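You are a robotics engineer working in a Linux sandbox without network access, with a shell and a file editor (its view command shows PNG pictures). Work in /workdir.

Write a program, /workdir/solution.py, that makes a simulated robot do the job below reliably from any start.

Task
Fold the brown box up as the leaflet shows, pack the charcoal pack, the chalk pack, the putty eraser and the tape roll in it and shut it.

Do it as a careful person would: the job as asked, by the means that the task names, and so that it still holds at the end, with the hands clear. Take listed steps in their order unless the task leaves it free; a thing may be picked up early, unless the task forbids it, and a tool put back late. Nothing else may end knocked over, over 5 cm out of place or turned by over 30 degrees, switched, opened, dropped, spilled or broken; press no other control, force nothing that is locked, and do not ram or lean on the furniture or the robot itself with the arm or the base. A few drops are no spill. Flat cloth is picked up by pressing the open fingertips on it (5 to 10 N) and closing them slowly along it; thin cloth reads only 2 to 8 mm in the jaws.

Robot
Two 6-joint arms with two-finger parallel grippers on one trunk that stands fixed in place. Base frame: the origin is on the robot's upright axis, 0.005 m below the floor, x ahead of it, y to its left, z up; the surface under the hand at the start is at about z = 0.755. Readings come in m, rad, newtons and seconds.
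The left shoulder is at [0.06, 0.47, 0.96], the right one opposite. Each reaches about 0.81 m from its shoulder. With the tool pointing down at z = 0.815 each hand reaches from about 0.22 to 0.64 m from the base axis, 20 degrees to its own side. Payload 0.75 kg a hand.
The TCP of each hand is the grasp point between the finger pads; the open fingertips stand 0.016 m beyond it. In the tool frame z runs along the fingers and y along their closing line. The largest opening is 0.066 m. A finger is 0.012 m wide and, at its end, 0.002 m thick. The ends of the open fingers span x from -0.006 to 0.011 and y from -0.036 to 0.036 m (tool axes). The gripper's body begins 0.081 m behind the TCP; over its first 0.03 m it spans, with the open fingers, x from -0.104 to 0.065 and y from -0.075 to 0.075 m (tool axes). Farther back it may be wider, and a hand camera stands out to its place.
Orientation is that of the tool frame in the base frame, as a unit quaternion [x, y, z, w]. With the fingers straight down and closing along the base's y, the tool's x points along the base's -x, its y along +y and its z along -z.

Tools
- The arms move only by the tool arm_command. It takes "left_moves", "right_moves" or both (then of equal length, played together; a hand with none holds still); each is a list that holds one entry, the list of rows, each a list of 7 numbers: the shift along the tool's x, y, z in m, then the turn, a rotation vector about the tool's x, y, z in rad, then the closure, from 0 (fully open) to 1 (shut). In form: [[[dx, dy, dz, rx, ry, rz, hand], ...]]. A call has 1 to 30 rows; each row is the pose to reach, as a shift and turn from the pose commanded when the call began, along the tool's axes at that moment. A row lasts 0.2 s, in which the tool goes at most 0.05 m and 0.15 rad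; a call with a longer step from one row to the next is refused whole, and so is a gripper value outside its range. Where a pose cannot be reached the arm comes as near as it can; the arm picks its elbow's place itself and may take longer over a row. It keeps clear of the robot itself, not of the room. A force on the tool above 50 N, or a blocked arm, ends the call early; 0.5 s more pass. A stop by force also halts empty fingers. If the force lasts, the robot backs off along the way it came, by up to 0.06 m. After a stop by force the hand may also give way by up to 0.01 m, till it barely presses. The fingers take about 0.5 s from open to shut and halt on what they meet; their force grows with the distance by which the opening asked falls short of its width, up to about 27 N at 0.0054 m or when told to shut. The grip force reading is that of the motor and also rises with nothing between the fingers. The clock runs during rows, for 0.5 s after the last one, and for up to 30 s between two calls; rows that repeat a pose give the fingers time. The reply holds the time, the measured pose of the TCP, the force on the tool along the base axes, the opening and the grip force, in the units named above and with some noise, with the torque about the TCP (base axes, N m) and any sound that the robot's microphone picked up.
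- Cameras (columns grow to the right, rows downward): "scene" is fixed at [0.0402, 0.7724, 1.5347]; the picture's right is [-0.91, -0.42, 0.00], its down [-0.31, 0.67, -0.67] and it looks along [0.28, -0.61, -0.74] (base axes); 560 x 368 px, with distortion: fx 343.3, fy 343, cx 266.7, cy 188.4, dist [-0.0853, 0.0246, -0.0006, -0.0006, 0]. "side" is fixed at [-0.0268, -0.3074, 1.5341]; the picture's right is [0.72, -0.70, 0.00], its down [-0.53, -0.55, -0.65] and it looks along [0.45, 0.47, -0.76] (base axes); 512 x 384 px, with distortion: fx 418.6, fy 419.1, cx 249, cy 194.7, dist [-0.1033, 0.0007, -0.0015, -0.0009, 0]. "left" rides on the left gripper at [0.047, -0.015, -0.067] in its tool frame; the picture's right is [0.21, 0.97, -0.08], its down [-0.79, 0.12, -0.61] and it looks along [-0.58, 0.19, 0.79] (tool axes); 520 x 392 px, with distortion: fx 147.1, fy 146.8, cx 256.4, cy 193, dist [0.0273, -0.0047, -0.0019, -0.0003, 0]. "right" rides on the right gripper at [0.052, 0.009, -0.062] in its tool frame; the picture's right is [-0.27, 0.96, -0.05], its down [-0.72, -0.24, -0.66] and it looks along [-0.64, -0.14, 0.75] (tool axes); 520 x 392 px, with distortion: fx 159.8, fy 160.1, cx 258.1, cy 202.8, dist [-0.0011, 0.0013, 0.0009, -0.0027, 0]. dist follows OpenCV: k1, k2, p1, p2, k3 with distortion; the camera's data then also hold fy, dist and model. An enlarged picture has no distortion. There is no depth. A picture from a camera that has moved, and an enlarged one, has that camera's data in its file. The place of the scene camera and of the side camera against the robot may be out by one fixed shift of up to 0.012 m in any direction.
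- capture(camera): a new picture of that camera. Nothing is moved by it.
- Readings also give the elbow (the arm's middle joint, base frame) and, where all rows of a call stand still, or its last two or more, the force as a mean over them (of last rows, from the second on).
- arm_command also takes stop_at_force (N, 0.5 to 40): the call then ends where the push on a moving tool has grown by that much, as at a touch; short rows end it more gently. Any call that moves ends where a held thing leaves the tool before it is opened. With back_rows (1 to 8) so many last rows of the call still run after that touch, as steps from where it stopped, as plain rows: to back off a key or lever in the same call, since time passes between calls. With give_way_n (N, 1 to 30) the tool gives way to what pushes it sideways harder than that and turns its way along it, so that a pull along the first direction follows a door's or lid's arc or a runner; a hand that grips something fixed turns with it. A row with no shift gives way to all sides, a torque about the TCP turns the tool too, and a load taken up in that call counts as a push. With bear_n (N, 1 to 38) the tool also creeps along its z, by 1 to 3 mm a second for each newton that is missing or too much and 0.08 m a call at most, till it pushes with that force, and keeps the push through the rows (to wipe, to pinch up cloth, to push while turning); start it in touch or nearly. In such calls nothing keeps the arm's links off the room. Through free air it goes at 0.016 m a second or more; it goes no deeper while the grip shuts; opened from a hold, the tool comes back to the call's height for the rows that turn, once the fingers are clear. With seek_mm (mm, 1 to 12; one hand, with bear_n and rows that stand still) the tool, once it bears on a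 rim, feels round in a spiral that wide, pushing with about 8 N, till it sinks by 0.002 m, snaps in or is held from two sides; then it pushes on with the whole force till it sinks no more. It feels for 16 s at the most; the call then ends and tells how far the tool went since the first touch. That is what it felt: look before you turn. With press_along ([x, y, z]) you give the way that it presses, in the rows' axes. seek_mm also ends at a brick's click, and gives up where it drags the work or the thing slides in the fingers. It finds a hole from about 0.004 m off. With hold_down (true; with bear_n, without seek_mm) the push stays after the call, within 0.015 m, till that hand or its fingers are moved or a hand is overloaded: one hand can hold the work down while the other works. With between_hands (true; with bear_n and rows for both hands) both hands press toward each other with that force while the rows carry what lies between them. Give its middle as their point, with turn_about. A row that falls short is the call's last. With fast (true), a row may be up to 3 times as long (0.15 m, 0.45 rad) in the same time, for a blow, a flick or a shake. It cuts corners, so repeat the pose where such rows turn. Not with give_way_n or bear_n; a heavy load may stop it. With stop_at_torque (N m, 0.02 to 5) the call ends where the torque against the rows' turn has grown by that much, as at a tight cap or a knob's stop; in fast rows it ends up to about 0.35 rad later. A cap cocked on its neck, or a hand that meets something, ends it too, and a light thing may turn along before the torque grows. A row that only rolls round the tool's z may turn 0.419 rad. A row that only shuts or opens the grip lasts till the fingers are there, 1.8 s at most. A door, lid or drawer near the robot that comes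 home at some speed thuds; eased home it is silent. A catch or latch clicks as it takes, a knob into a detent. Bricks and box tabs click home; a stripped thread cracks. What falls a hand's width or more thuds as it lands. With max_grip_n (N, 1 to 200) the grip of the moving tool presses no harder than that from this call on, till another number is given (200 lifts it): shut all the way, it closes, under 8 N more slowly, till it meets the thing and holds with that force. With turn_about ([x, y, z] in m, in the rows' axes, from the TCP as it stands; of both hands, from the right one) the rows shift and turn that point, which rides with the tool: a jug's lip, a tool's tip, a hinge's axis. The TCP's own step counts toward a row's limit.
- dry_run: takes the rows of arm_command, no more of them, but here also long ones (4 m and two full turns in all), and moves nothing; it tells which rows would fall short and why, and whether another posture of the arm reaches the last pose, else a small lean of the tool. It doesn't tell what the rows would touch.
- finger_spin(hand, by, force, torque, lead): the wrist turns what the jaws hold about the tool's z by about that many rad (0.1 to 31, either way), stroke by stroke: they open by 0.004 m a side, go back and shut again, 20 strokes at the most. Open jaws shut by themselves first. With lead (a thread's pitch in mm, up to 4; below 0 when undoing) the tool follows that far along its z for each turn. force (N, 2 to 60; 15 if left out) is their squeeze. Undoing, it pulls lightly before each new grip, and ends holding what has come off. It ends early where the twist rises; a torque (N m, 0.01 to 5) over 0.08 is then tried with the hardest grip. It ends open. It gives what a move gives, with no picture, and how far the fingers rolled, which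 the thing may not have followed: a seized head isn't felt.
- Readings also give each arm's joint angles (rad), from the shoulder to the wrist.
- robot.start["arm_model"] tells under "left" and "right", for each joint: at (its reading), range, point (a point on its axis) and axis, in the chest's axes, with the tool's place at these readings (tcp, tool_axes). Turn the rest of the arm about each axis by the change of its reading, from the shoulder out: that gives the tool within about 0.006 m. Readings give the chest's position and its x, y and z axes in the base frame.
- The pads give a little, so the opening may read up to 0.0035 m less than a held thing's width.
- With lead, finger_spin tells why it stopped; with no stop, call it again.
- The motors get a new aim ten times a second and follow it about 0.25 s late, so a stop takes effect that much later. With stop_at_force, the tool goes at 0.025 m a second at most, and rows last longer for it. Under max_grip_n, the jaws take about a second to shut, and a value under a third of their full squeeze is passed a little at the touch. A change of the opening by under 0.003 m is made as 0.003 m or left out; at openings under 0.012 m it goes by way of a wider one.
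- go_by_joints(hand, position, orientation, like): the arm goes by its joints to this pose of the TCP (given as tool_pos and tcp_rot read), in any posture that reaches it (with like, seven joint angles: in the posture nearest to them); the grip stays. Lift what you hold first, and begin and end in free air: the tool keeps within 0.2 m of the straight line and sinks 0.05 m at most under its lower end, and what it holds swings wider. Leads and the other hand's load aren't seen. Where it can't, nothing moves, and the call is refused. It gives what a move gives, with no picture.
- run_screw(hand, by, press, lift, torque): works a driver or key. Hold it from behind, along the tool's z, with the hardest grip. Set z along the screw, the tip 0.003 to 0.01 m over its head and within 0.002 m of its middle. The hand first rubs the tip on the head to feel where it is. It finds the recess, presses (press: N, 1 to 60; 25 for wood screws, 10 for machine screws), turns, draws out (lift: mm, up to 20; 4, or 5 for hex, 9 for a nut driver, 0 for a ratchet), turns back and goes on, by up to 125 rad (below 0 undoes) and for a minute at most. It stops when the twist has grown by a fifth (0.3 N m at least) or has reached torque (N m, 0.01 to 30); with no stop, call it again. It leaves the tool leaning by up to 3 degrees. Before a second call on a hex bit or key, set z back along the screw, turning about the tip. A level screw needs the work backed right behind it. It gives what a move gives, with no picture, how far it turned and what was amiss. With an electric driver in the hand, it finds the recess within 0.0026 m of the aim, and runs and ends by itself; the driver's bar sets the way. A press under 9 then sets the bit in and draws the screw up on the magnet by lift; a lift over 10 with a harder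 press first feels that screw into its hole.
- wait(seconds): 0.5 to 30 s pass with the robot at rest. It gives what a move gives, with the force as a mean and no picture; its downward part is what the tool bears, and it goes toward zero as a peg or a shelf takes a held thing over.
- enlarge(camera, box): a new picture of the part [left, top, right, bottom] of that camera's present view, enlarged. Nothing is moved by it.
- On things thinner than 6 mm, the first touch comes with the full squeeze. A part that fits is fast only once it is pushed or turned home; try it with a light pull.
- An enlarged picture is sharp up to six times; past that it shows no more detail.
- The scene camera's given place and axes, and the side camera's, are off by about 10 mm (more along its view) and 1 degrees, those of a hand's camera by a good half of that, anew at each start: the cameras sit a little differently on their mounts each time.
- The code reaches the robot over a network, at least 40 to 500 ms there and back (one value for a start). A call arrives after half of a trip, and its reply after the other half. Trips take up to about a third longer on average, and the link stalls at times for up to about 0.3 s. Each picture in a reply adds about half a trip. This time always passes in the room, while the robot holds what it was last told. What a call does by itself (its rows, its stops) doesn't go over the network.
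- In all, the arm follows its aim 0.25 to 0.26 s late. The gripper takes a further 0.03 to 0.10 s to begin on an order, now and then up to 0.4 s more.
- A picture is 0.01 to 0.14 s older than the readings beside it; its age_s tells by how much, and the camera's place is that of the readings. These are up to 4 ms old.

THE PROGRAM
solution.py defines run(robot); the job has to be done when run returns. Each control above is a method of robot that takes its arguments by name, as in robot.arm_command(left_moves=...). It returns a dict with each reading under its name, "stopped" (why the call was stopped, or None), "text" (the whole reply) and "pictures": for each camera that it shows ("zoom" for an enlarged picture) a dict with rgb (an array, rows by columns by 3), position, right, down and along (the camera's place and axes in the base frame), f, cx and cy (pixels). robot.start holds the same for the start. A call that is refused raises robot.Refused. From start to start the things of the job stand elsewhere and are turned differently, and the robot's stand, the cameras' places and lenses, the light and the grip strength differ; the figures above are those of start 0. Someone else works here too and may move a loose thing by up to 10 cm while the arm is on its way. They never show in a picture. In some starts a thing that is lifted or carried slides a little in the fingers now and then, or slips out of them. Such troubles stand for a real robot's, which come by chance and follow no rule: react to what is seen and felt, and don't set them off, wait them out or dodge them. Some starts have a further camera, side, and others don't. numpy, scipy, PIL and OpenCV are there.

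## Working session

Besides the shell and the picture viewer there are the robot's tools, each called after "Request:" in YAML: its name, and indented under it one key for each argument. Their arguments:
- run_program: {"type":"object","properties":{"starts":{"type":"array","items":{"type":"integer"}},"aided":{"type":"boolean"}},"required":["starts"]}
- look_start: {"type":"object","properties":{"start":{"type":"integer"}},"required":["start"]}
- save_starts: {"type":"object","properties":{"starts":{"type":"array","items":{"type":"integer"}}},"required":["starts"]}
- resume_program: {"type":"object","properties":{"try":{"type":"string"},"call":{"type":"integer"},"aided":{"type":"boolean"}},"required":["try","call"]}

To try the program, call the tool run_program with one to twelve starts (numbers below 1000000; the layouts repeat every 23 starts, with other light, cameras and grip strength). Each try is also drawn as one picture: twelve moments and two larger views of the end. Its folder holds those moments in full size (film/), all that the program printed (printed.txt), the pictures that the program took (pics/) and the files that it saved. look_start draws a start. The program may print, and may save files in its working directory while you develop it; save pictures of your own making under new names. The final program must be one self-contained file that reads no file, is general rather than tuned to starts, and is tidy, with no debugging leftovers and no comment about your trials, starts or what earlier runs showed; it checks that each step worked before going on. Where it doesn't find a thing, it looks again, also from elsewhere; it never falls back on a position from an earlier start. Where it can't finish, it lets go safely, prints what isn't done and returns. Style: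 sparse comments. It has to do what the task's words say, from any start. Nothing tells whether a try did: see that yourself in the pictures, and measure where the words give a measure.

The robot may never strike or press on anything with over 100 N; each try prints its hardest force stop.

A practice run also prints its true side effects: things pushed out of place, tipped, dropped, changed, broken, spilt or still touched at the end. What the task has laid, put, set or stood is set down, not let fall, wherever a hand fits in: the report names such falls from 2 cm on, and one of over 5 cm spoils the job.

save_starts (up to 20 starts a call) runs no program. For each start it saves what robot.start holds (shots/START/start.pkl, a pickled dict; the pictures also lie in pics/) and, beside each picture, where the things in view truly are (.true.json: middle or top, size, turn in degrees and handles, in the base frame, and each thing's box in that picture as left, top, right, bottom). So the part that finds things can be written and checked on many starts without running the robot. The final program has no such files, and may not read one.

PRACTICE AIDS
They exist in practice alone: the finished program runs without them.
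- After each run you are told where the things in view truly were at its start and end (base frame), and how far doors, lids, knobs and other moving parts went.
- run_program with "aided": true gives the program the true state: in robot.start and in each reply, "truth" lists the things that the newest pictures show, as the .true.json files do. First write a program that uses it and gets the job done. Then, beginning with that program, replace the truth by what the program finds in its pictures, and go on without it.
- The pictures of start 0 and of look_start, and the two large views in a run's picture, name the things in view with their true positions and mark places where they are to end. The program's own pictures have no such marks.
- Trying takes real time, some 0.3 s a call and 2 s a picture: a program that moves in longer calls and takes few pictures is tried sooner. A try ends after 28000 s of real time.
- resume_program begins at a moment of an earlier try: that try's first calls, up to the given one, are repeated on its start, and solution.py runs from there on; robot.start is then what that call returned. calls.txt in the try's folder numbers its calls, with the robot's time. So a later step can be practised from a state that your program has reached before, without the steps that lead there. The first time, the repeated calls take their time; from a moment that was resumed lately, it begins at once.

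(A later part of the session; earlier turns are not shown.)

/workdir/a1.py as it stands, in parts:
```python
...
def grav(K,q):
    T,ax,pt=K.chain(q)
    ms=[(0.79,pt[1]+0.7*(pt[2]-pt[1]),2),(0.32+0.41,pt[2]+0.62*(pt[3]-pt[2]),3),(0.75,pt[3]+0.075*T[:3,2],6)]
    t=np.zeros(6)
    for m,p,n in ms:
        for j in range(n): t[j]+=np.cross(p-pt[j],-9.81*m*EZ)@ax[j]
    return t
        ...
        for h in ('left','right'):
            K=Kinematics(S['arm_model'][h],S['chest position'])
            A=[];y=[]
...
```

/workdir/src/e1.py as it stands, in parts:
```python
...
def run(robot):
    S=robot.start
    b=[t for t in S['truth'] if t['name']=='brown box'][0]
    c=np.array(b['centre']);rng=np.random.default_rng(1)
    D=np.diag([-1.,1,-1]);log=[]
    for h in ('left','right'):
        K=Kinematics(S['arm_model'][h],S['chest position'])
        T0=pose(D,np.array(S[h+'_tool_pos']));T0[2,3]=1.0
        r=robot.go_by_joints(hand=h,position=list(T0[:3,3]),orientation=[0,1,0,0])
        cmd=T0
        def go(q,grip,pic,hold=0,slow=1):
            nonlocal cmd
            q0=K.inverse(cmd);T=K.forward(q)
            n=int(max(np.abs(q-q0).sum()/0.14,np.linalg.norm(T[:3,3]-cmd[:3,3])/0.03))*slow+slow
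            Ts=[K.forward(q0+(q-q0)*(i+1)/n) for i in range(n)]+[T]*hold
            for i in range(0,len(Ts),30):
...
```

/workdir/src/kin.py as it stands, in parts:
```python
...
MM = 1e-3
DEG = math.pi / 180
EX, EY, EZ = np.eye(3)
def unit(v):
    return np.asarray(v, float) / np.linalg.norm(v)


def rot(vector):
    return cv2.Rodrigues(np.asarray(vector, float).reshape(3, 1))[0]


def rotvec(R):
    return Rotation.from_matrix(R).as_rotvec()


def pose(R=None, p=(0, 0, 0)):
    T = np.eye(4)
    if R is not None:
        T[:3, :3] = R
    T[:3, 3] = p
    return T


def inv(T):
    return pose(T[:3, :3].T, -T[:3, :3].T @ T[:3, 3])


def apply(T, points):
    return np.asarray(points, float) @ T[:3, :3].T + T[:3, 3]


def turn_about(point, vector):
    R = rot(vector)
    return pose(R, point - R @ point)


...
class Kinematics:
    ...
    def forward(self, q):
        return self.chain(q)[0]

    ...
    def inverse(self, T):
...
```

```bash
cd /workdir; cat > src/box.py <<'E'


class Camera:
    def __init__(self, picture):
        self.rgb = np.ascontiguousarray(picture['rgb'], np.uint8)
        u, _, vt = np.linalg.svd(np.c_[picture['right'], picture['down'], picture['along']])
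        self.T = pose(u @ vt, picture['position'])
        self.focal = np.array([picture['f'], picture.get('fy', picture['f'])], float)
        self.centre = np.array([picture['cx'], picture['cy']], float)
        self.dist = np.array(picture.get('dist', np.zeros(5)), float)
        r = np.linspace(0, 2.5, 251)
        slope = np.gradient(r * (1 + self.dist[0] * r ** 2 + self.dist[1] * r ** 4 + self.dist[4] * r ** 6), r)
        self.limit = r[np.argmax(np.r_[slope[:-1] < 0.55, True])] ** 2
        self.log = np.log(cv2.GaussianBlur(self.rgb.astype(np.float32), (0, 0), 0.8) + 25)

    def project(self, points, T=None):
        T = self.T if T is None else T
        d = (np.asarray(points, float) - T[:3, 3]) @ T[:3, :3]
        depth = np.maximum(d[..., 2], 1e-4)
        x, y = d[..., 0] / depth, d[..., 1] / depth
        k1, k2, p1, p2, k3 = self.dist
        r2 = x * x + y * y
        c = np.minimum(r2, self.limit)
        gain = 1 + c * (k1 + c * (k2 + c * k3)) + np.minimum(r2 - c, 1)
        fade = c / np.maximum(r2, 1e-12)
        return np.stack([x * gain + fade * (2 * p1 * x * y + p2 * (r2 + 2 * x * x)),
                         y * gain + fade * (p1 * (r2 + 2 * y * y) + 2 * p2 * x * y)], -1) * self.focal + self.centre

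    def rays(self, px):
        K = np.array([[self.focal[0], 0, self.centre[0]], [0, self.focal[1], self.centre[1]], [0, 0, 1]])
        xy = cv2.undistortPoints(np.asarray(px, float).reshape(-1, 1, 2), K, self.dist).reshape(-1, 2)
        return np.c_[xy, np.ones(len(xy))] @ self.T[:3, :3].T

    def inside(self, px, border=2):
        h, w = self.rgb.shape[:2]
        return (px[..., 0] > border) & (px[..., 1] > border) & (px[..., 0] < w - 1 - border) & (px[..., 1] < h - 1 - border)


def sample(image, px):
    flat = np.clip(px.reshape(-1, px.shape[-2], 2), -1e4, 1e4).astype(np.float32)
    out = cv2.remap(image, flat[..., 0], flat[..., 1], cv2.INTER_LINEAR, borderMode=cv2.BORDER_REPLICATE)
    return out.reshape(px.shape[:-1] + image.shape[2:])


def mirrored(half):
    return half + [(-u, v) for u, v in half[::-1]]


def die_cut():
    """Panels of the blank in mm: parent, a point on the crease, its axis, outline. u runs across, v toward the lid."""
    panels = {
        'base': (None, (0, 0), EX, mirrored([(91.5, -96.5), (91.5, 96.5)])),
        'front': ('base', (0, -96.5), -EX, mirrored([(93, -141.5), (93, -96.5)])),
        'top': ('front', (0, -141.5), -EX, mirrored([(89, -148.5), (89, -141.5)])),
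        'inner': ('top', (0, -148.5), -EX, mirrored([(33.5, -192), (35.5, -195), (65, -195), (67, -192), (86, -192), (89, -148.5)])),
        'back': ('base', (0, 96.5), EX, mirrored([(91.5, 96.5), (91.5, 141.5)])),
        'lid': ('back', (0, 141.5), EX, mirrored([(87.5, 141.5), (87.5, 324)])),
        'flap': ('lid', (0, 324), EX, mirrored([(81.5, 324), (70, 360)])),
    }
    for s in (-1, 1):
        for name, parent, point, axis, outline in (
                ('side', 'base', (91.5, 0), -s * EY, [(91.5, -93.3), (136.5, -93.3), (136.5, 93.3), (91.5, 93.3)]),
                ('front ear', ('side', s), (114, -93.3), -EX, [(95, -151.5), (125, -151.5), (134.5, -131), (134.5, -93.3), (95, -93.3)]),
                ('back ear', ('side', s), (114, 93.3), EX, [(95, 93.3), (134.5, 93.3), (134.5, 125), (124.5, 145), (95, 145)]),
                ('wing', 'lid', (87.5, 230), -s * EY, [(87.5, 147.5), (96.5, 150), (105.5, 157.5), (114.5, 170), (123.5, 187.5), (123.5, 303), (87.5, 317)])):
            panels[name, s] = (parent, (s * point[0], point[1]), axis, [(s * u, v) for u, v in outline][::s])
    return {k: (p, np.r_[c, 0] * MM, a, np.array(o) * MM) for k, (p, c, a, o) in panels.items()}


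PANELS = die_cut()
NAMES = list(PANELS)
HALF_CARD = 1.5 * MM
CHART_ORIGIN, CHART_STEP = np.array([-0.16, -0.22]), 0.25 * MM


def panel_chart():
    chart = np.zeros((2400, 1280), np.uint8)
    for i, name in enumerate(NAMES):
        cv2.fillPoly(chart, [np.round((PANELS[name][3] - CHART_ORIGIN) / CHART_STEP).astype(np.int32)], i + 1)
    return chart


CHART = panel_chart()


def panel_at(uv):
    i = np.clip(np.round((uv - CHART_ORIGIN) / CHART_STEP), 0, [1279, 2399]).astype(int)
    return CHART[i[..., 1], i[..., 0]].astype(int) - 1


def cut_edges(spacing=2.5 * MM):
    rows = []
    slots = [(0, np.array([(u - 18.5, -92), (u - 18.5, -87), (u + 18.5, -87), (u + 18.5, -92)]) * MM) for u in (-50.3, 50.3)]
    k = 0
    for i, outline in [(i, PANELS[n][3]) for i, n in enumerate(NAMES)] + slots:
        for a, b in zip(outline, np.roll(outline, -1, 0)):
            along = unit(b - a)
            out = np.array([along[1], -along[0]])
            n = int(np.linalg.norm(b - a) / spacing)
            k += 1
            for p in a + np.outer((np.arange(n) + 0.5) / max(n, 1), b - a):
                if panel_at(p + 0.8 * MM * out) < 0 or outline is not PANELS[NAMES[i]][3]:
                    rows.append([i, *p, 0, *out, 0, *along, 0, k, panel_at(p + 6 * MM * out) >= 0])
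    rows = np.array(rows)
    return rows[:, 0].astype(int), rows[:, 1:4], rows[:, 4:7], rows[:, 7:10], rows[:, 10].astype(int), rows[:, 11] > 0


EDGE_PANEL, EDGE_POINT, EDGE_OUT, EDGE_ALONG, EDGE_ID, EDGE_SLIT = cut_edges()


class Box:
    """Pose of the base panel and the angle of each crease in degrees."""

    def __init__(self, T, angles=None):
        self.T = T
        self.angles = dict.fromkeys(NAMES, 0.0) | (angles or {})

    def bent(self, angles):
        return Box(self.T, self.angles | angles)

    def frames(self):
        out = {None: self.T}
        for name, (parent, point, axis, _) in PANELS.items():
            out[name] = out[parent] @ turn_about(point, axis * self.angles[name] * DEG)
        return np.array([out[n] for n in NAMES])

    def point(self, name, u, v, w=0):
        return apply(self.frames()[NAMES.index(name)], np.array([u, v, w]) * MM)

    def crossings(self, eye, points, frames, level=0.0):
        """Per panel, where the line from the eye through each point meets it: 1 at the point, inf for a miss."""
        R = frames[:, :3, :3]
        origin = np.einsum('pi,pij->pj', eye - frames[:, :3, 3], R)[:, None]
        way = (points - eye) @ R
        t = (level - origin[..., 2]) / np.where(np.abs(way[..., 2]) < 1e-9, 1e-9, way[..., 2])
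        hit = panel_at(origin[..., :2] + t[..., None] * way[..., :2]) == np.arange(len(R))[:, None]
        return np.where(hit & (t > 0), t, np.inf)

    def contour(self, cam, T=None):
        """Visible points of the cut edges: index, place on the blank, pixel, outward normal, and if card lies behind."""
        T = cam.T if T is None else T
        eye, frames = T[:3, 3], self.frames()
        R = frames[EDGE_PANEL, :3, :3]
        P = np.einsum('nij,nj->ni', R, EDGE_POINT) + frames[EDGE_PANEL, :3, 3]
        out, along = np.einsum('nij,nj->ni', R, EDGE_OUT), np.einsum('nij,nj->ni', R, EDGE_ALONG)
        across = np.cross(P - eye, along)
        across /= np.linalg.norm(across, axis=1)[:, None] + 1e-12
        across *= np.where(np.sum(across * out, 1) < 0, -1, 1)[:, None]
        face = np.sign(np.sum(across * R[:, :, 2], 1)) * HALF_CARD
        P = P + R[:, :, 2] * face[:, None]
        px = cam.project(P, T)
        keep = np.flatnonzero(cam.inside(px, 6) & ((P - eye) @ T[:3, 2] > 0.02))
        probe = P[keep] + 0.7 * MM * across[keep]
        t = np.minimum(self.crossings(eye, probe, frames, HALF_CARD), self.crossings(eye, probe, frames, -HALF_CARD))
        t[EDGE_PANEL[keep], np.arange(len(keep))] = np.inf
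        t = t.min(0)
        keep, backed = keep[t > 1], np.isfinite(t[t > 1])
        tangent = cam.project(P[keep] + 1e-4 * along[keep], T) - px[keep]
        normal = tangent[:, ::-1] * [1, -1] / (np.linalg.norm(tangent, axis=1)[:, None] + 1e-12)
        normal *= np.sign(np.sum(normal * (cam.project(P[keep] + 1e-4 * across[keep], T) - px[keep]), 1))[:, None]
        return keep, EDGE_POINT[keep] + np.outer(face[keep], EZ), px[keep], normal, backed
E
cat > a3.py <<'E'
import sys,pickle
exec(open('src/kin.py').read()+open('src/box.py').read())
from PIL import Image
def match(cam,px,n,R):
    off=np.arange(-R-5,R+6)
    pts=px[:,None]+off[None,:,None]*n[:,None]
    pr=sample(cam.log,pts);B=pr[...,2];ch=pr[...,0]-pr[...,2]
    lin=np.exp(B)
    g=(lin[:,6:-4]-lin[:,4:-6])/np.maximum(lin[:,7:-3],lin[:,3:-7])
    dc=np.maximum(ch[:,:-10],ch[:,3:-7])-ch[:,7:-3]
    ok=(dc>0.1)&(g>0.06)&(pr[:,:-10,0]>np.log(90))&cam.inside(pts[:,5:-5],4)
    pk=np.zeros_like(ok);pk[:,1:-1]=(g[:,1:-1]>=g[:,:-2])&(g[:,1:-1]>g[:,2:])
    sc=np.where(ok&pk,np.minimum(g,0.15)*np.exp(-0.5*(off[5:-5]/R)**2),0)
    j=np.clip(sc.argmax(1),1,2*R-1);i=np.arange(len(j))
    a,b,c=g[i,j-1],g[i,j],g[i,j+1]
    return j-R+np.clip(0.5*(a-c)/np.minimum(a-2*b+c,-1e-6),-.5,.5),sc.max(1)>0
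def delta(x): return pose(rot(x[3:]),x[:3])
def fit(cam,box):
    x=np.zeros(6);sig=np.r_[[.008]*3,[.05]*3]
    for R in (25,18,12,8,5,4,3,3):
        k,loc,px,n,bk=box.contour(cam,cam.T@delta(x))
        if len(k)<20: return None
        d,ok=match(cam,px,n,R);ok&=~bk
        if ok.sum()<20: return None
        P=apply(box.T,loc[ok]);tg=px[ok]+d[ok,None]*n[ok];n=n[ok]
        f=lambda x:np.sum((cam.project(P,cam.T@delta(x))-tg)*n,1)
        for it in range(4):
            r=f(x);J=np.array([(f(x+e*1e-6)-r)/1e-6 for e in np.eye(6)]).T
            w=1/(1+(r/(R/4))**2)/4
            H=J.T@(J*w[:,None]);x-=np.linalg.solve(H+np.diag(sig**-2),J.T@(w*r)+x/sig**2)
    return dict(x=x,H=H,P=P,tg=tg,n=n,r=r,k=k[ok],loc=loc[ok])
if __name__=='__main__':
  np.set_printoptions(suppress=True,linewidth=200,precision=1)
  out={}
  for s in (2,8,18):
    S,log=pickle.load(open(f'runs/004_start{s}/log.pkl','rb'))
    b=[t for t in S['truth'] if t['name']=='brown box'][0];box=Box(pose(rot(EZ*b['yaw']*DEG),b['centre']))
    for i,e in enumerate(log):
        if 'pic' not in e: continue
        c=Camera(e['pic']);F=fit(c,box)
        if F is None: continue
        sd=np.sqrt(np.diag(np.linalg.inv(F['H']+np.eye(6))))
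        if s==18 and i%3==0: print(s,e['h'],i,len(F['r']),np.median(abs(F['r'])).round(2),F['x']*1000,sd*1000)
        c.log=None;c.rgb=c.rgb[:,:,:0]
        out.setdefault((s,e['h']),[]).append(dict(F,cam=c,e={k:v for k,v in e.items() if k!='pic'}))
    out[s]=({k:v for k,v in S.items() if k!='pictures'},box.T)
  pickle.dump(out,open('fits.pkl','wb'))
E
time python3 a3.py
```

```text
18 left 0 189 0.09 [  1.2  -2.1   8.2 -31.7   0.5  15.1] [ 4.3  3.9  1.9 16.7 18.7  2.2]
18 left 6 502 0.15 [  3.1  -2.3   5.4  -9.9 -20.6   1. ] [0.6 1.1 0.3 3.2 2.  1.2]
18 left 9 257 0.1 [  3.2  -6.1   7.3 -24.2 -18.5  -1.1] [0.8 0.6 0.4 2.6 2.8 2. ]
18 left 15 296 0.22 [  2.5  -3.3   4.2  -3.8 -20.9   7. ] [0.8 0.7 0.2 3.  3.5 3.6]
18 left 21 350 0.11 [  2.2  -6.6   8.6  -3.9 -10.3  28.5] [2.  1.2 0.9 3.9 4.6 1.3]
18 left 24 383 0.15 [  4.   -5.    6.1  -8.4 -18.8  17.2] [0.6 0.7 0.4 2.4 2.8 1.4]
18 left 30 319 0.08 [ 4.5 -2.5  9.2  8.7 -4.9 25.9] [0.9 0.5 0.3 1.8 2.6 2.9]
18 left 36 134 0.06 [-0.4 -4.6  7.6 -7.4 -5.7 22. ] [11.5  3.   2.6 15.2 26.8  9.4]
18 left 39 169 0.11 [ 5.8  0.2  7.8 -1.6  9.7 26.1] [1.6 1.3 0.5 3.8 6.7 4.4]
18 left 45 153 0.13 [ 2.5 -6.2  7.3 -0.5 -5.7 28.4] [ 1.5  2.3  1.9 11.6  8.8  6.4]
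18 left 51 255 0.1 [  2.4  -3.4   4.   -5.9 -21.    6.8] [0.6 0.6 0.5 3.  2.7 1.8]
18 left 54 238 0.16 [ 2.6 -5.3  6.6 -8.7  0.1 19.1] [0.7 0.8 0.2 3.7 4.1 2.7]
18 left 60 362 0.08 [  5.5  -5.5   7.7  -3.3 -18.8  17.2] [1.6 1.1 0.4 2.9 5.3 2.3]
18 left 66 231 0.14 [ 2.7 -5.8  8.4 -1.2 -0.9 29.2] [2.5 1.3 1.  4.3 7.9 2.1]
18 left 69 125 0.08 [  4.7  -5.8   5.5 -12.4 -18.2  23.2] [ 6.9  3.3  9.  20.9 31.1  9.1]
18 right 81 321 0.27 [  1.    3.8  -6.7  19.8 -28.  -11.3] [1.3 1.7 0.8 7.2 4.9 2.6]
18 right 87 306 0.12 [-3.   5.  -1.8 -3.8 -8.3 24.4] [1.4 0.8 0.3 3.8 5.  1.9]
18 right 90 366 0.11 [ -3.4   0.6  -8.4  45.1 -14.1   7.5] [0.9 1.8 0.9 5.8 3.5 2.1]
18 right 96 245 0.16 [ -0.9   2.7  -5.   46.  -14.2 -13.7] [ 3.   2.   1.4  9.9 10.2  5.4]
18 right 102 544 0.14 [ -3.5  -4.5  -9.4 -19.2  -4.9  30. ] [0.9 0.5 0.3 1.9 2.4 3. ]
18 right 105 479 0.13 [-2.4  4.1 -4.2 29.6 12.  19.2] [0.6 0.6 0.2 2.3 1.8 1.1]
real	0m7.528s
user	0m7.217s
sys	0m0.424s
```

```bash
cd /workdir; cat > a4.py <<'E'
exec(open('a3.py').read().split("if __name__")[0])
from a1 import grav
np.set_printoptions(suppress=True,linewidth=220,precision=1)
D=pickle.load(open('fits.pkl','rb'))
res={}
for s in (2,8,18):
  S,BT=D[s]
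  for h in ('left','right'):
    K=Kinematics(S['arm_model'][h],S['chest position']);L=[F for F in D[s,h] if np.median(abs(F['r']))<0.3 and len(F['r'])>80]
    for F in L:
        r=F['e']['r'];F['T']=pose(Rotation.from_quat(r[h+'_tcp_rot']).as_matrix(),r[h+'_tool_pos']);F['q']=K.inverse(F['T']);F['g']=grav(K,F['q'])
        F['dq']=np.tanh((F['e']['q']-F['e']['q0'])/0.02)
        sc=np.sum((F['cam'].project(F['P']+EDGE_OUT[F['k']]@BT[:3,:3].T*MM)-F['cam'].project(F['P']))*F['n'],1)
        for k,a,b in zip(F['k'],F['r'],sc):
            if b>0.8: res.setdefault(EDGE_ID[k],[]).append((k,-a/b))
    def corr(F,p):
        dq=p[12:18]+p[18:24]*F['g']*[1,.2,.3,2,2,1]+p[24:30]*np.tanh(F['g']/0.03)+p[30:36]*F['dq']+p[36:42]*np.sin(F['q'])+p[42:48]*np.cos(F['q'])+p[48:54]*np.sin(2*F['q'])+p[54:60]*np.cos(2*F['q'])
        W=BT@delta(p[:6])@inv(BT)
        X=inv(F['cam'].T)@W@K.forward(F['q']+dq)@inv(F['T'])@F['cam'].T@delta(p[6:12])
        return np.r_[X[:3,3],rotvec(X[:3,:3])]
    for name,use in (('off',[1,0,0,0,0,0,0,0]),('+g',[1,1,0,0,0,0,0,0]),('+bl',[1,1,1,1,0,0,0,0]),('+h',[1,1,0,0,1,1,1,1]),('all',[1]*8)):
        sig=np.r_[.0005,.0005,.0005,1e-5,1e-5,.006,[.004]*3,[.01]*3,np.repeat(np.array(use)*[.03,.01,.01,.01,.01,.01,.01,.01],6)]
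        act=sig>0
        for F in L: w,V=np.linalg.eigh(F['H']);F['S']=(V*np.sqrt(np.abs(w))).T
        def full(z): p=np.zeros(60);p[act]=z*sig[act];return p
        f=lambda z:np.r_[np.concatenate([F['S']@(corr(F,full(z))-F['x']) for F in L]),z]
        o=least_squares(f,np.zeros(act.sum()),loss='soft_l1',f_scale=3,max_nfev=8);p=full(o.x)
        E=[]
        for F in L:
            C=np.linalg.inv(F['H']+np.eye(6))
            if np.sqrt(np.trace(C[:3,:3]))<0.003:
                e=corr(F,p)-F['x'];tip=apply(inv(F['cam'].T)@F['T'],[0,0,.016]);Rc=F['cam'].T[:3,:3]
                E.append(np.r_[Rc@(e[:3]+np.cross(e[3:],tip)),Rc@e[3:]])
        print(s,h,name,len(E),'cost',int(o.cost),'tip rms',np.sqrt(np.mean(np.square(E),0))*1000)
        if name in('all',): print((p[6:]*1000).reshape(-1,6).round().astype(int).tolist())
for i in sorted(res):
    v=np.array(res[i]);ks=np.flatnonzero(EDGE_ID==i)
    if len(v)>15:
        m=ks.mean();print(NAMES[EDGE_PANEL[ks[0]]],(EDGE_POINT[ks[[0,-1]],:2]*1000).round().tolist(),np.round([np.median(v[v[:,0]<=m,1]),np.median(v[v[:,0]>=m,1])],1),end='; ')
E
time python3 a4.py
```

```text
2 left off 36 cost 201 tip rms [0.6 0.7 0.6 1.4 3.8 1.9]
2 left +g 36 cost 172 tip rms [0.5 0.6 0.5 1.5 3.5 1.9]
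2 left +bl 36 cost 161 tip rms [0.5 0.6 0.5 1.5 3.5 1.9]
2 left +h 36 cost 100 tip rms [0.5 0.4 0.4 1.2 3.5 2. ]
2 left all 36 cost 99 tip rms [0.5 0.4 0.4 1.2 3.5 2.1]
[[-3, -4, 2, -9, 9, 8], [2, 14, -7, -6, 5, 20], [0, -15, 5, 2, -4, 0], [0, 2, -1, 0, 0, 0], [0, 0, 0, 0, 0, 0], [-1, 3, 6, 0, -5, 0], [1, 2, 5, -1, 1, 0], [1, 3, 0, 1, 1, 0], [1, -2, 2, 1, 0, 1]]
2 right off 14 cost 136 tip rms [0.8 0.5 1.  3.9 4.1 1.6]
2 right +g 14 cost 196 tip rms [0.9 0.7 1.2 4.5 4.4 2. ]
2 right +bl 14 cost 280 tip rms [1.2 0.9 0.9 6.4 5.2 2.2]
2 right +h 14 cost 60 tip rms [0.8 0.5 0.8 2.9 4.3 1. ]
2 right all 14 cost 148 tip rms [0.9 0.7 0.8 5.4 5.4 1.8]
[[1, 2, 0, -4, 1, -2], [-10, -7, 6, 29, 8, -12], [0, -1, 1, -1, 1, 0], [0, -1, 1, 1, 0, 0], [1, 1, 0, 0, 0, 0], [-1, 0, 0, 0, 1, 0], [-1, -1, 1, 3, 1, 0], [-2, -1, 1, 0, 1, 1], [0, -1, 0, 1, 0, 0]]
8 left off 36 cost 606 tip rms [1.2 1.  1.4 3.7 7.2 3.8]
8 left +g 36 cost 570 tip rms [1.1 1.  1.4 3.4 6.9 3.8]
8 left +bl 36 cost 331 tip rms [1.  1.  1.2 2.7 6.7 3.6]
8 left +h 36 cost 523 tip rms [1.1 1.1 1.2 2.9 6.5 4.2]
8 left all 36 cost 211 tip rms [0.9 1.1 1.1 2.8 6.5 3.5]
[[0, -3, 6, -5, 6, 2], [9, 11, -10, -26, 10, 12], [0, -2, -1, 0, 1, 0], [0, 1, -1, 0, -1, 0], [0, 0, 0, 0, 0, 0], [0, 0, 0, 1, 1, 0], [1, 0, -2, -2, -1, 1], [0, -3, 0, 1, -2, -1], [1, -1, -2, 2, -1, 0]]
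8 right off 13 cost 153 tip rms [0.7 0.8 1.1 5.9 4.7 2.5]
8 right +g 13 cost 458 tip rms [0.5 1.  1.3 8.1 6.4 3.1]
8 right +bl 13 cost 401 tip rms [ 1.7  1.8  1.4 10.3  7.7  2.1]
8 right +h 13 cost 594 tip rms [ 1.4  1.8  0.9 10.4  6.7  3.8]
8 right all 13 cost 485 tip rms [ 0.8  1.3  1.2 12.2  7.   3.9]
[[-4, -5, -6, 6, -1, -9], [-7, -12, 10, 32, -20, -71], [0, -1, 2, 1, 2, 0], [0, -1, 1, 0, 3, 0], [0, 0, 2, -1, 0, 0], [-1, 0, 1, -1, -2, -4], [0, -1, 2, 3, 0, -1], [-1, -1, 3, -2, 0, 1], [1, -1, 0, 3, 2, 1]]
18 left off 33 cost 192 tip rms [0.6 1.  0.9 2.4 5.7 1.9]
18 left +g 33 cost 329 tip rms [0.5 1.1 0.8 4.6 5.2 2. ]
18 left +bl 33 cost 437 tip rms [0.6 1.1 0.9 4.9 5.7 3.2]
18 left +h 33 cost 281 tip rms [0.5 1.3 0.9 4.2 5.3 2.4]
18 left all 33 cost 316 tip rms [0.5 1.3 0.9 4.4 5.4 2.4]
[[4, -2, 7, 1, 3, 0], [9, 8, -8, -23, -1, 5], [0, 0, 0, -1, -1, 0], [0, 1, -1, 0, 1, 0], [0, 0, 0, 0, 0, 0], [0, -1, -1, 1, 0, 1], [2, 1, 0, -2, -1, 0], [2, -2, 0, 2, 0, 1], [2, 3, 0, 1, -1, 1]]
18 right off 18 cost 304 tip rms [1.5 1.1 1.4 4.3 8.6 3.7]
18 right +g 18 cost 700 tip rms [2.4 2.1 1.3 7.3 9.5 4.6]
18 right +bl 18 cost 546 tip rms [ 2.1  1.9  1.4  6.7 10.4  4.9]
18 right +h 18 cost 499 tip rms [1.6 0.9 1.2 5.  9.3 4.3]
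18 right all 18 cost 266 tip rms [1.6 1.  1.3 4.4 9.7 3.8]
[[-1, -1, -4, -3, 6, -2], [-19, -10, 17, 57, -12, -44], [0, -1, 2, 0, 1, 0], [0, -1, 2, 0, -1, 0], [0, -1, 0, -1, 1, 0], [-1, 0, 1, 0, -2, 0], [-3, -1, 1, 5, -1, -3], [-4, 0, 2, -1, -4, 2], [-3, -2, 0, 3, 2, 0]]
base [[-92.0, 95.0], [-92.0, -95.0]] [0.4 0.7]; front [[-93.0, -98.0], [-93.0, -140.0]] [-0.3 -0.3]; front [[-92.0, -142.0], [92.0, -142.0]] [1. 1.]; top [[89.0, -147.0], [89.0, -143.0]] [-0.1  0. ]; top [[-89.0, -143.0], [-89.0, -147.0]] [-0.  -0.1]; inner [[34.0, -194.0], [34.0, -194.0]] [0.1 0.1]; inner [[37.0, -195.0], [64.0, -195.0]] [-0.2 -0.2]; inner [[66.0, -194.0], [66.0, -194.0]] [0.7 0.7]; inner [[68.0, -192.0], [85.0, -192.0]] [-0.1 -0.2]; inner [[86.0, -191.0], [89.0, -150.0]] [ 0.1 -0. ]; inner [[-89.0, -150.0], [-86.0, -191.0]] [-0.1  0. ]; inner [[-85.0, -192.0], [-68.0, -192.0]] [-0.4 -0.2]; inner [[-66.0, -194.0], [-66.0, -194.0]] [0.4 0.4]; inner [[-64.0, -195.0], [-37.0, -195.0]] [-0.2 -0.2]; inner [[-34.0, -194.0], [-34.0, -194.0]] [0.5 0.5]; inner [[-32.0, -192.0], [32.0, -192.0]] [-0.2 -0.2]; back [[92.0, 98.0], [92.0, 140.0]] [-0.8 -0.8]; back [[90.0, 142.0], [-90.0, 142.0]] [0.8 0.5]; back [[-92.0, 140.0], [-92.0, 98.0]] [-0.1 -0.1]; lid [[88.0, 143.0], [88.0, 323.0]] [ 0.2 -0.2]; lid [[-88.0, 323.0], [-88.0, 143.0]] [-0.2  0.2]; flap [[69.0, 360.0], [-69.0, 360.0]] [0.1 0.2]; flap [[-70.0, 359.0], [-81.0, 325.0]] [0.  0.1]; ('side', -1) [[-93.0, 93.0], [-135.0, 93.0]] [ 0.6 -0. ]; ('side', -1) [[-136.0, 92.0], [-136.0, -92.0]] [-0.1  0. ]; ('side', -1) [[-135.0, -93.0], [-93.0, -93.0]] [0.4 0.6]; ('front ear', -1) [[-134.0, -95.0], [-134.0, -130.0]] [0.2 0.2]; ('front ear', -1) [[-134.0, -132.0], [-126.0, -150.0]] [0.3 0. ]; ('front ear', -1) [[-124.0, -152.0], [-96.0, -152.0]] [0.2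 0.2]; ('front ear', -1) [[-95.0, -150.0], [-95.0, -95.0]] [ 0.1 -0.2]; ('back ear', -1) [[-96.0, 145.0], [-123.0, 145.0]] [0.1 0.1]; ('back ear', -1) [[-125.0, 144.0], [-134.0, 126.0]] [0. 0.]; ('back ear', -1) [[-134.0, 124.0], [-134.0, 95.0]] [-0.  -0.1]; ('back ear', -1) [[-95.0, 95.0], [-95.0, 144.0]] [-0.  0.]; ('wing', -1) [[-89.0, 317.0], [-122.0, 303.0]] [ 0.  -0.2]; ('wing', -1) [[-124.0, 302.0], [-124.0, 189.0]] [0.  0.1]; ('wing', -1) [[-123.0, 186.0], [-115.0, 171.0]] [0. 0.]; ('wing', -1) [[-114.0, 169.0], [-106.0, 159.0]] [-0.1  0. ]; ('wing', -1) [[-104.0, 157.0], [-98.0, 151.0]] [ 0. -0.]; ('wing', -1) [[-95.0, 150.0], [-89.0, 148.0]] [0.1 0.2]; ('side', 1) [[136.0, -92.0], [136.0, 92.0]] [ 0. -0.]; ('side', 1) [[135.0, 93.0], [93.0, 93.0]] [-0.   0.4]; ('front ear', 1) [[96.0, -152.0], [124.0, -152.0]] [0.2 0.2]; ('front ear', 1) [[126.0, -150.0], [134.0, -132.0]] [0.1 0.2]; ('front ear', 1) [[134.0, -130.0], [134.0, -95.0]] [0.2 0.2]; ('front ear', 1) [[95.0, -95.0], [95.0, -150.0]] [0.1 0.1]; ('back ear', 1) [[134.0, 95.0], [134.0, 124.0]] [-0.1 -0. ]; ('back ear', 1) [[134.0, 126.0], [125.0, 144.0]] [0. 0.]; ('back ear', 1) [[123.0, 145.0], [96.0, 145.0]] [-0. -0.]; ('back ear', 1) [[95.0, 144.0], [95.0, 95.0]] [ 0.1 -0. ]; ('wing', 1) [[89.0, 148.0], [95.0, 150.0]] [0.1 0. ]; ('wing', 1) [[98.0, 151.0], [104.0, 157.0]] [-0.1  0. ]; ('wing', 1) [[106.0, 159.0], [114.0, 169.0]] [-0.1 -0.1]; ('wing', 1) [[115.0, 171.0], [123.0, 186.0]] [-0. -0.]; ('wing', 1) [[124.0, 189.0], [124.0, 302.0]] [0.1 0.1]; base [[-69.0, -90.0], [-69.0, -90.0]] [0.1 0.1]; base [[-67.0, -87.0], [-33.0, -87.0]] [0.1 0.2]; base [[-32.0, -90.0], [-32.0, -90.0]] [0.1 0.1]; base [[-33.0, -92.0], [-67.0, -92.0]] [0. 0.]; base [[32.0, -90.0], [32.0, -90.0]] [0.4 0.4]; base [[33.0, -87.0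], [67.0, -87.0]] [0.3 0.3]; base [[69.0, -90.0], [69.0, -90.0]] [0.3 0.3]; base [[67.0, -92.0], [33.0, -92.0]] [-0.  0.]; 
real	0m42.208s
user	0m51.463s
sys	0m0.089s
```

```bash
cd /workdir; cat > a5.py <<'E'
exec(open('a3.py').read().split("if __name__")[0])
np.set_printoptions(suppress=True,linewidth=220,precision=1)
for nm,p,q,ax,pts in (('g1b',[0.3587, 0.1009, 0.9037],[0.003, 0.817, -0.461, 0.346],1,[(403,270),(395,299),(221,124),(209,283),(178,296),(148,258),(190,130)]),
  ('g2c',[0.3594, 0.1016, 0.904],[0.578, -0.577, 0.572, 0.08],0,[(401,268),(399,274),(367,257),(275,168),(240,150),(152,122),(135,180),(130,206),(112,264),(228,290),(180,283)]),
  ('g2b',[0.3594, 0.1016, 0.904],[0.578, -0.577, 0.572, 0.08],0,[(431,172),(428,177),(305,62),(166,72)])):
    c=Camera(pickle.load(open(f'runs/003_start2/{nm}.pkl','rb')));T=pose(Rotation.from_quat(q).as_matrix(),p)
    o=apply(inv(T),c.T[:3,3]);d=c.rays(pts)@T[:3,:3]
    lev=np.sign(o[1])*0.036 if ax==1 else 0
    P=o+d*((lev-o[ax])/d[:,ax])[:,None];print(nm,o*1000,P[:2].mean(0)*1000);print(((P-P[:2].mean(0))*1000).round(1).tolist())
E
python3 a5.py
```

```text
g1b [ -10.  -913.3  -28.9] [  8.  -36.    8.1]
[[-4.8, 0.0, -0.2], [4.8, 0.0, 0.2], [-30.8, 0.0, -67.5], [18.0, 0.0, -56.7], [24.9, 0.0, -64.7], [16.3, 0.0, -76.8], [-26.0, 0.0, -75.9]]
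g2c [913.7  -5.3 -30.7] [0.  5.3 8.8]
[[0.0, -1.1, 0.0], [0.0, 1.1, -0.0], [0.0, -1.1, -11.7], [0.0, -19.9, -48.5], [0.0, -22.0, -60.9], [0.0, -21.9, -90.1], [0.0, -2.2, -90.1], [0.0, 6.3, -89.3], [0.0, 26.2, -89.5], [0.0, 23.1, -51.7], [0.0, 25.5, -67.1]]
g2b [913.7  -5.3 -30.7] [  0.  -28.2   8.9]
[[0.0, -0.9, 0.2], [0.0, 0.9, -0.2], [0.0, -22.4, -49.1], [0.0, -5.2, -90.4]]
```

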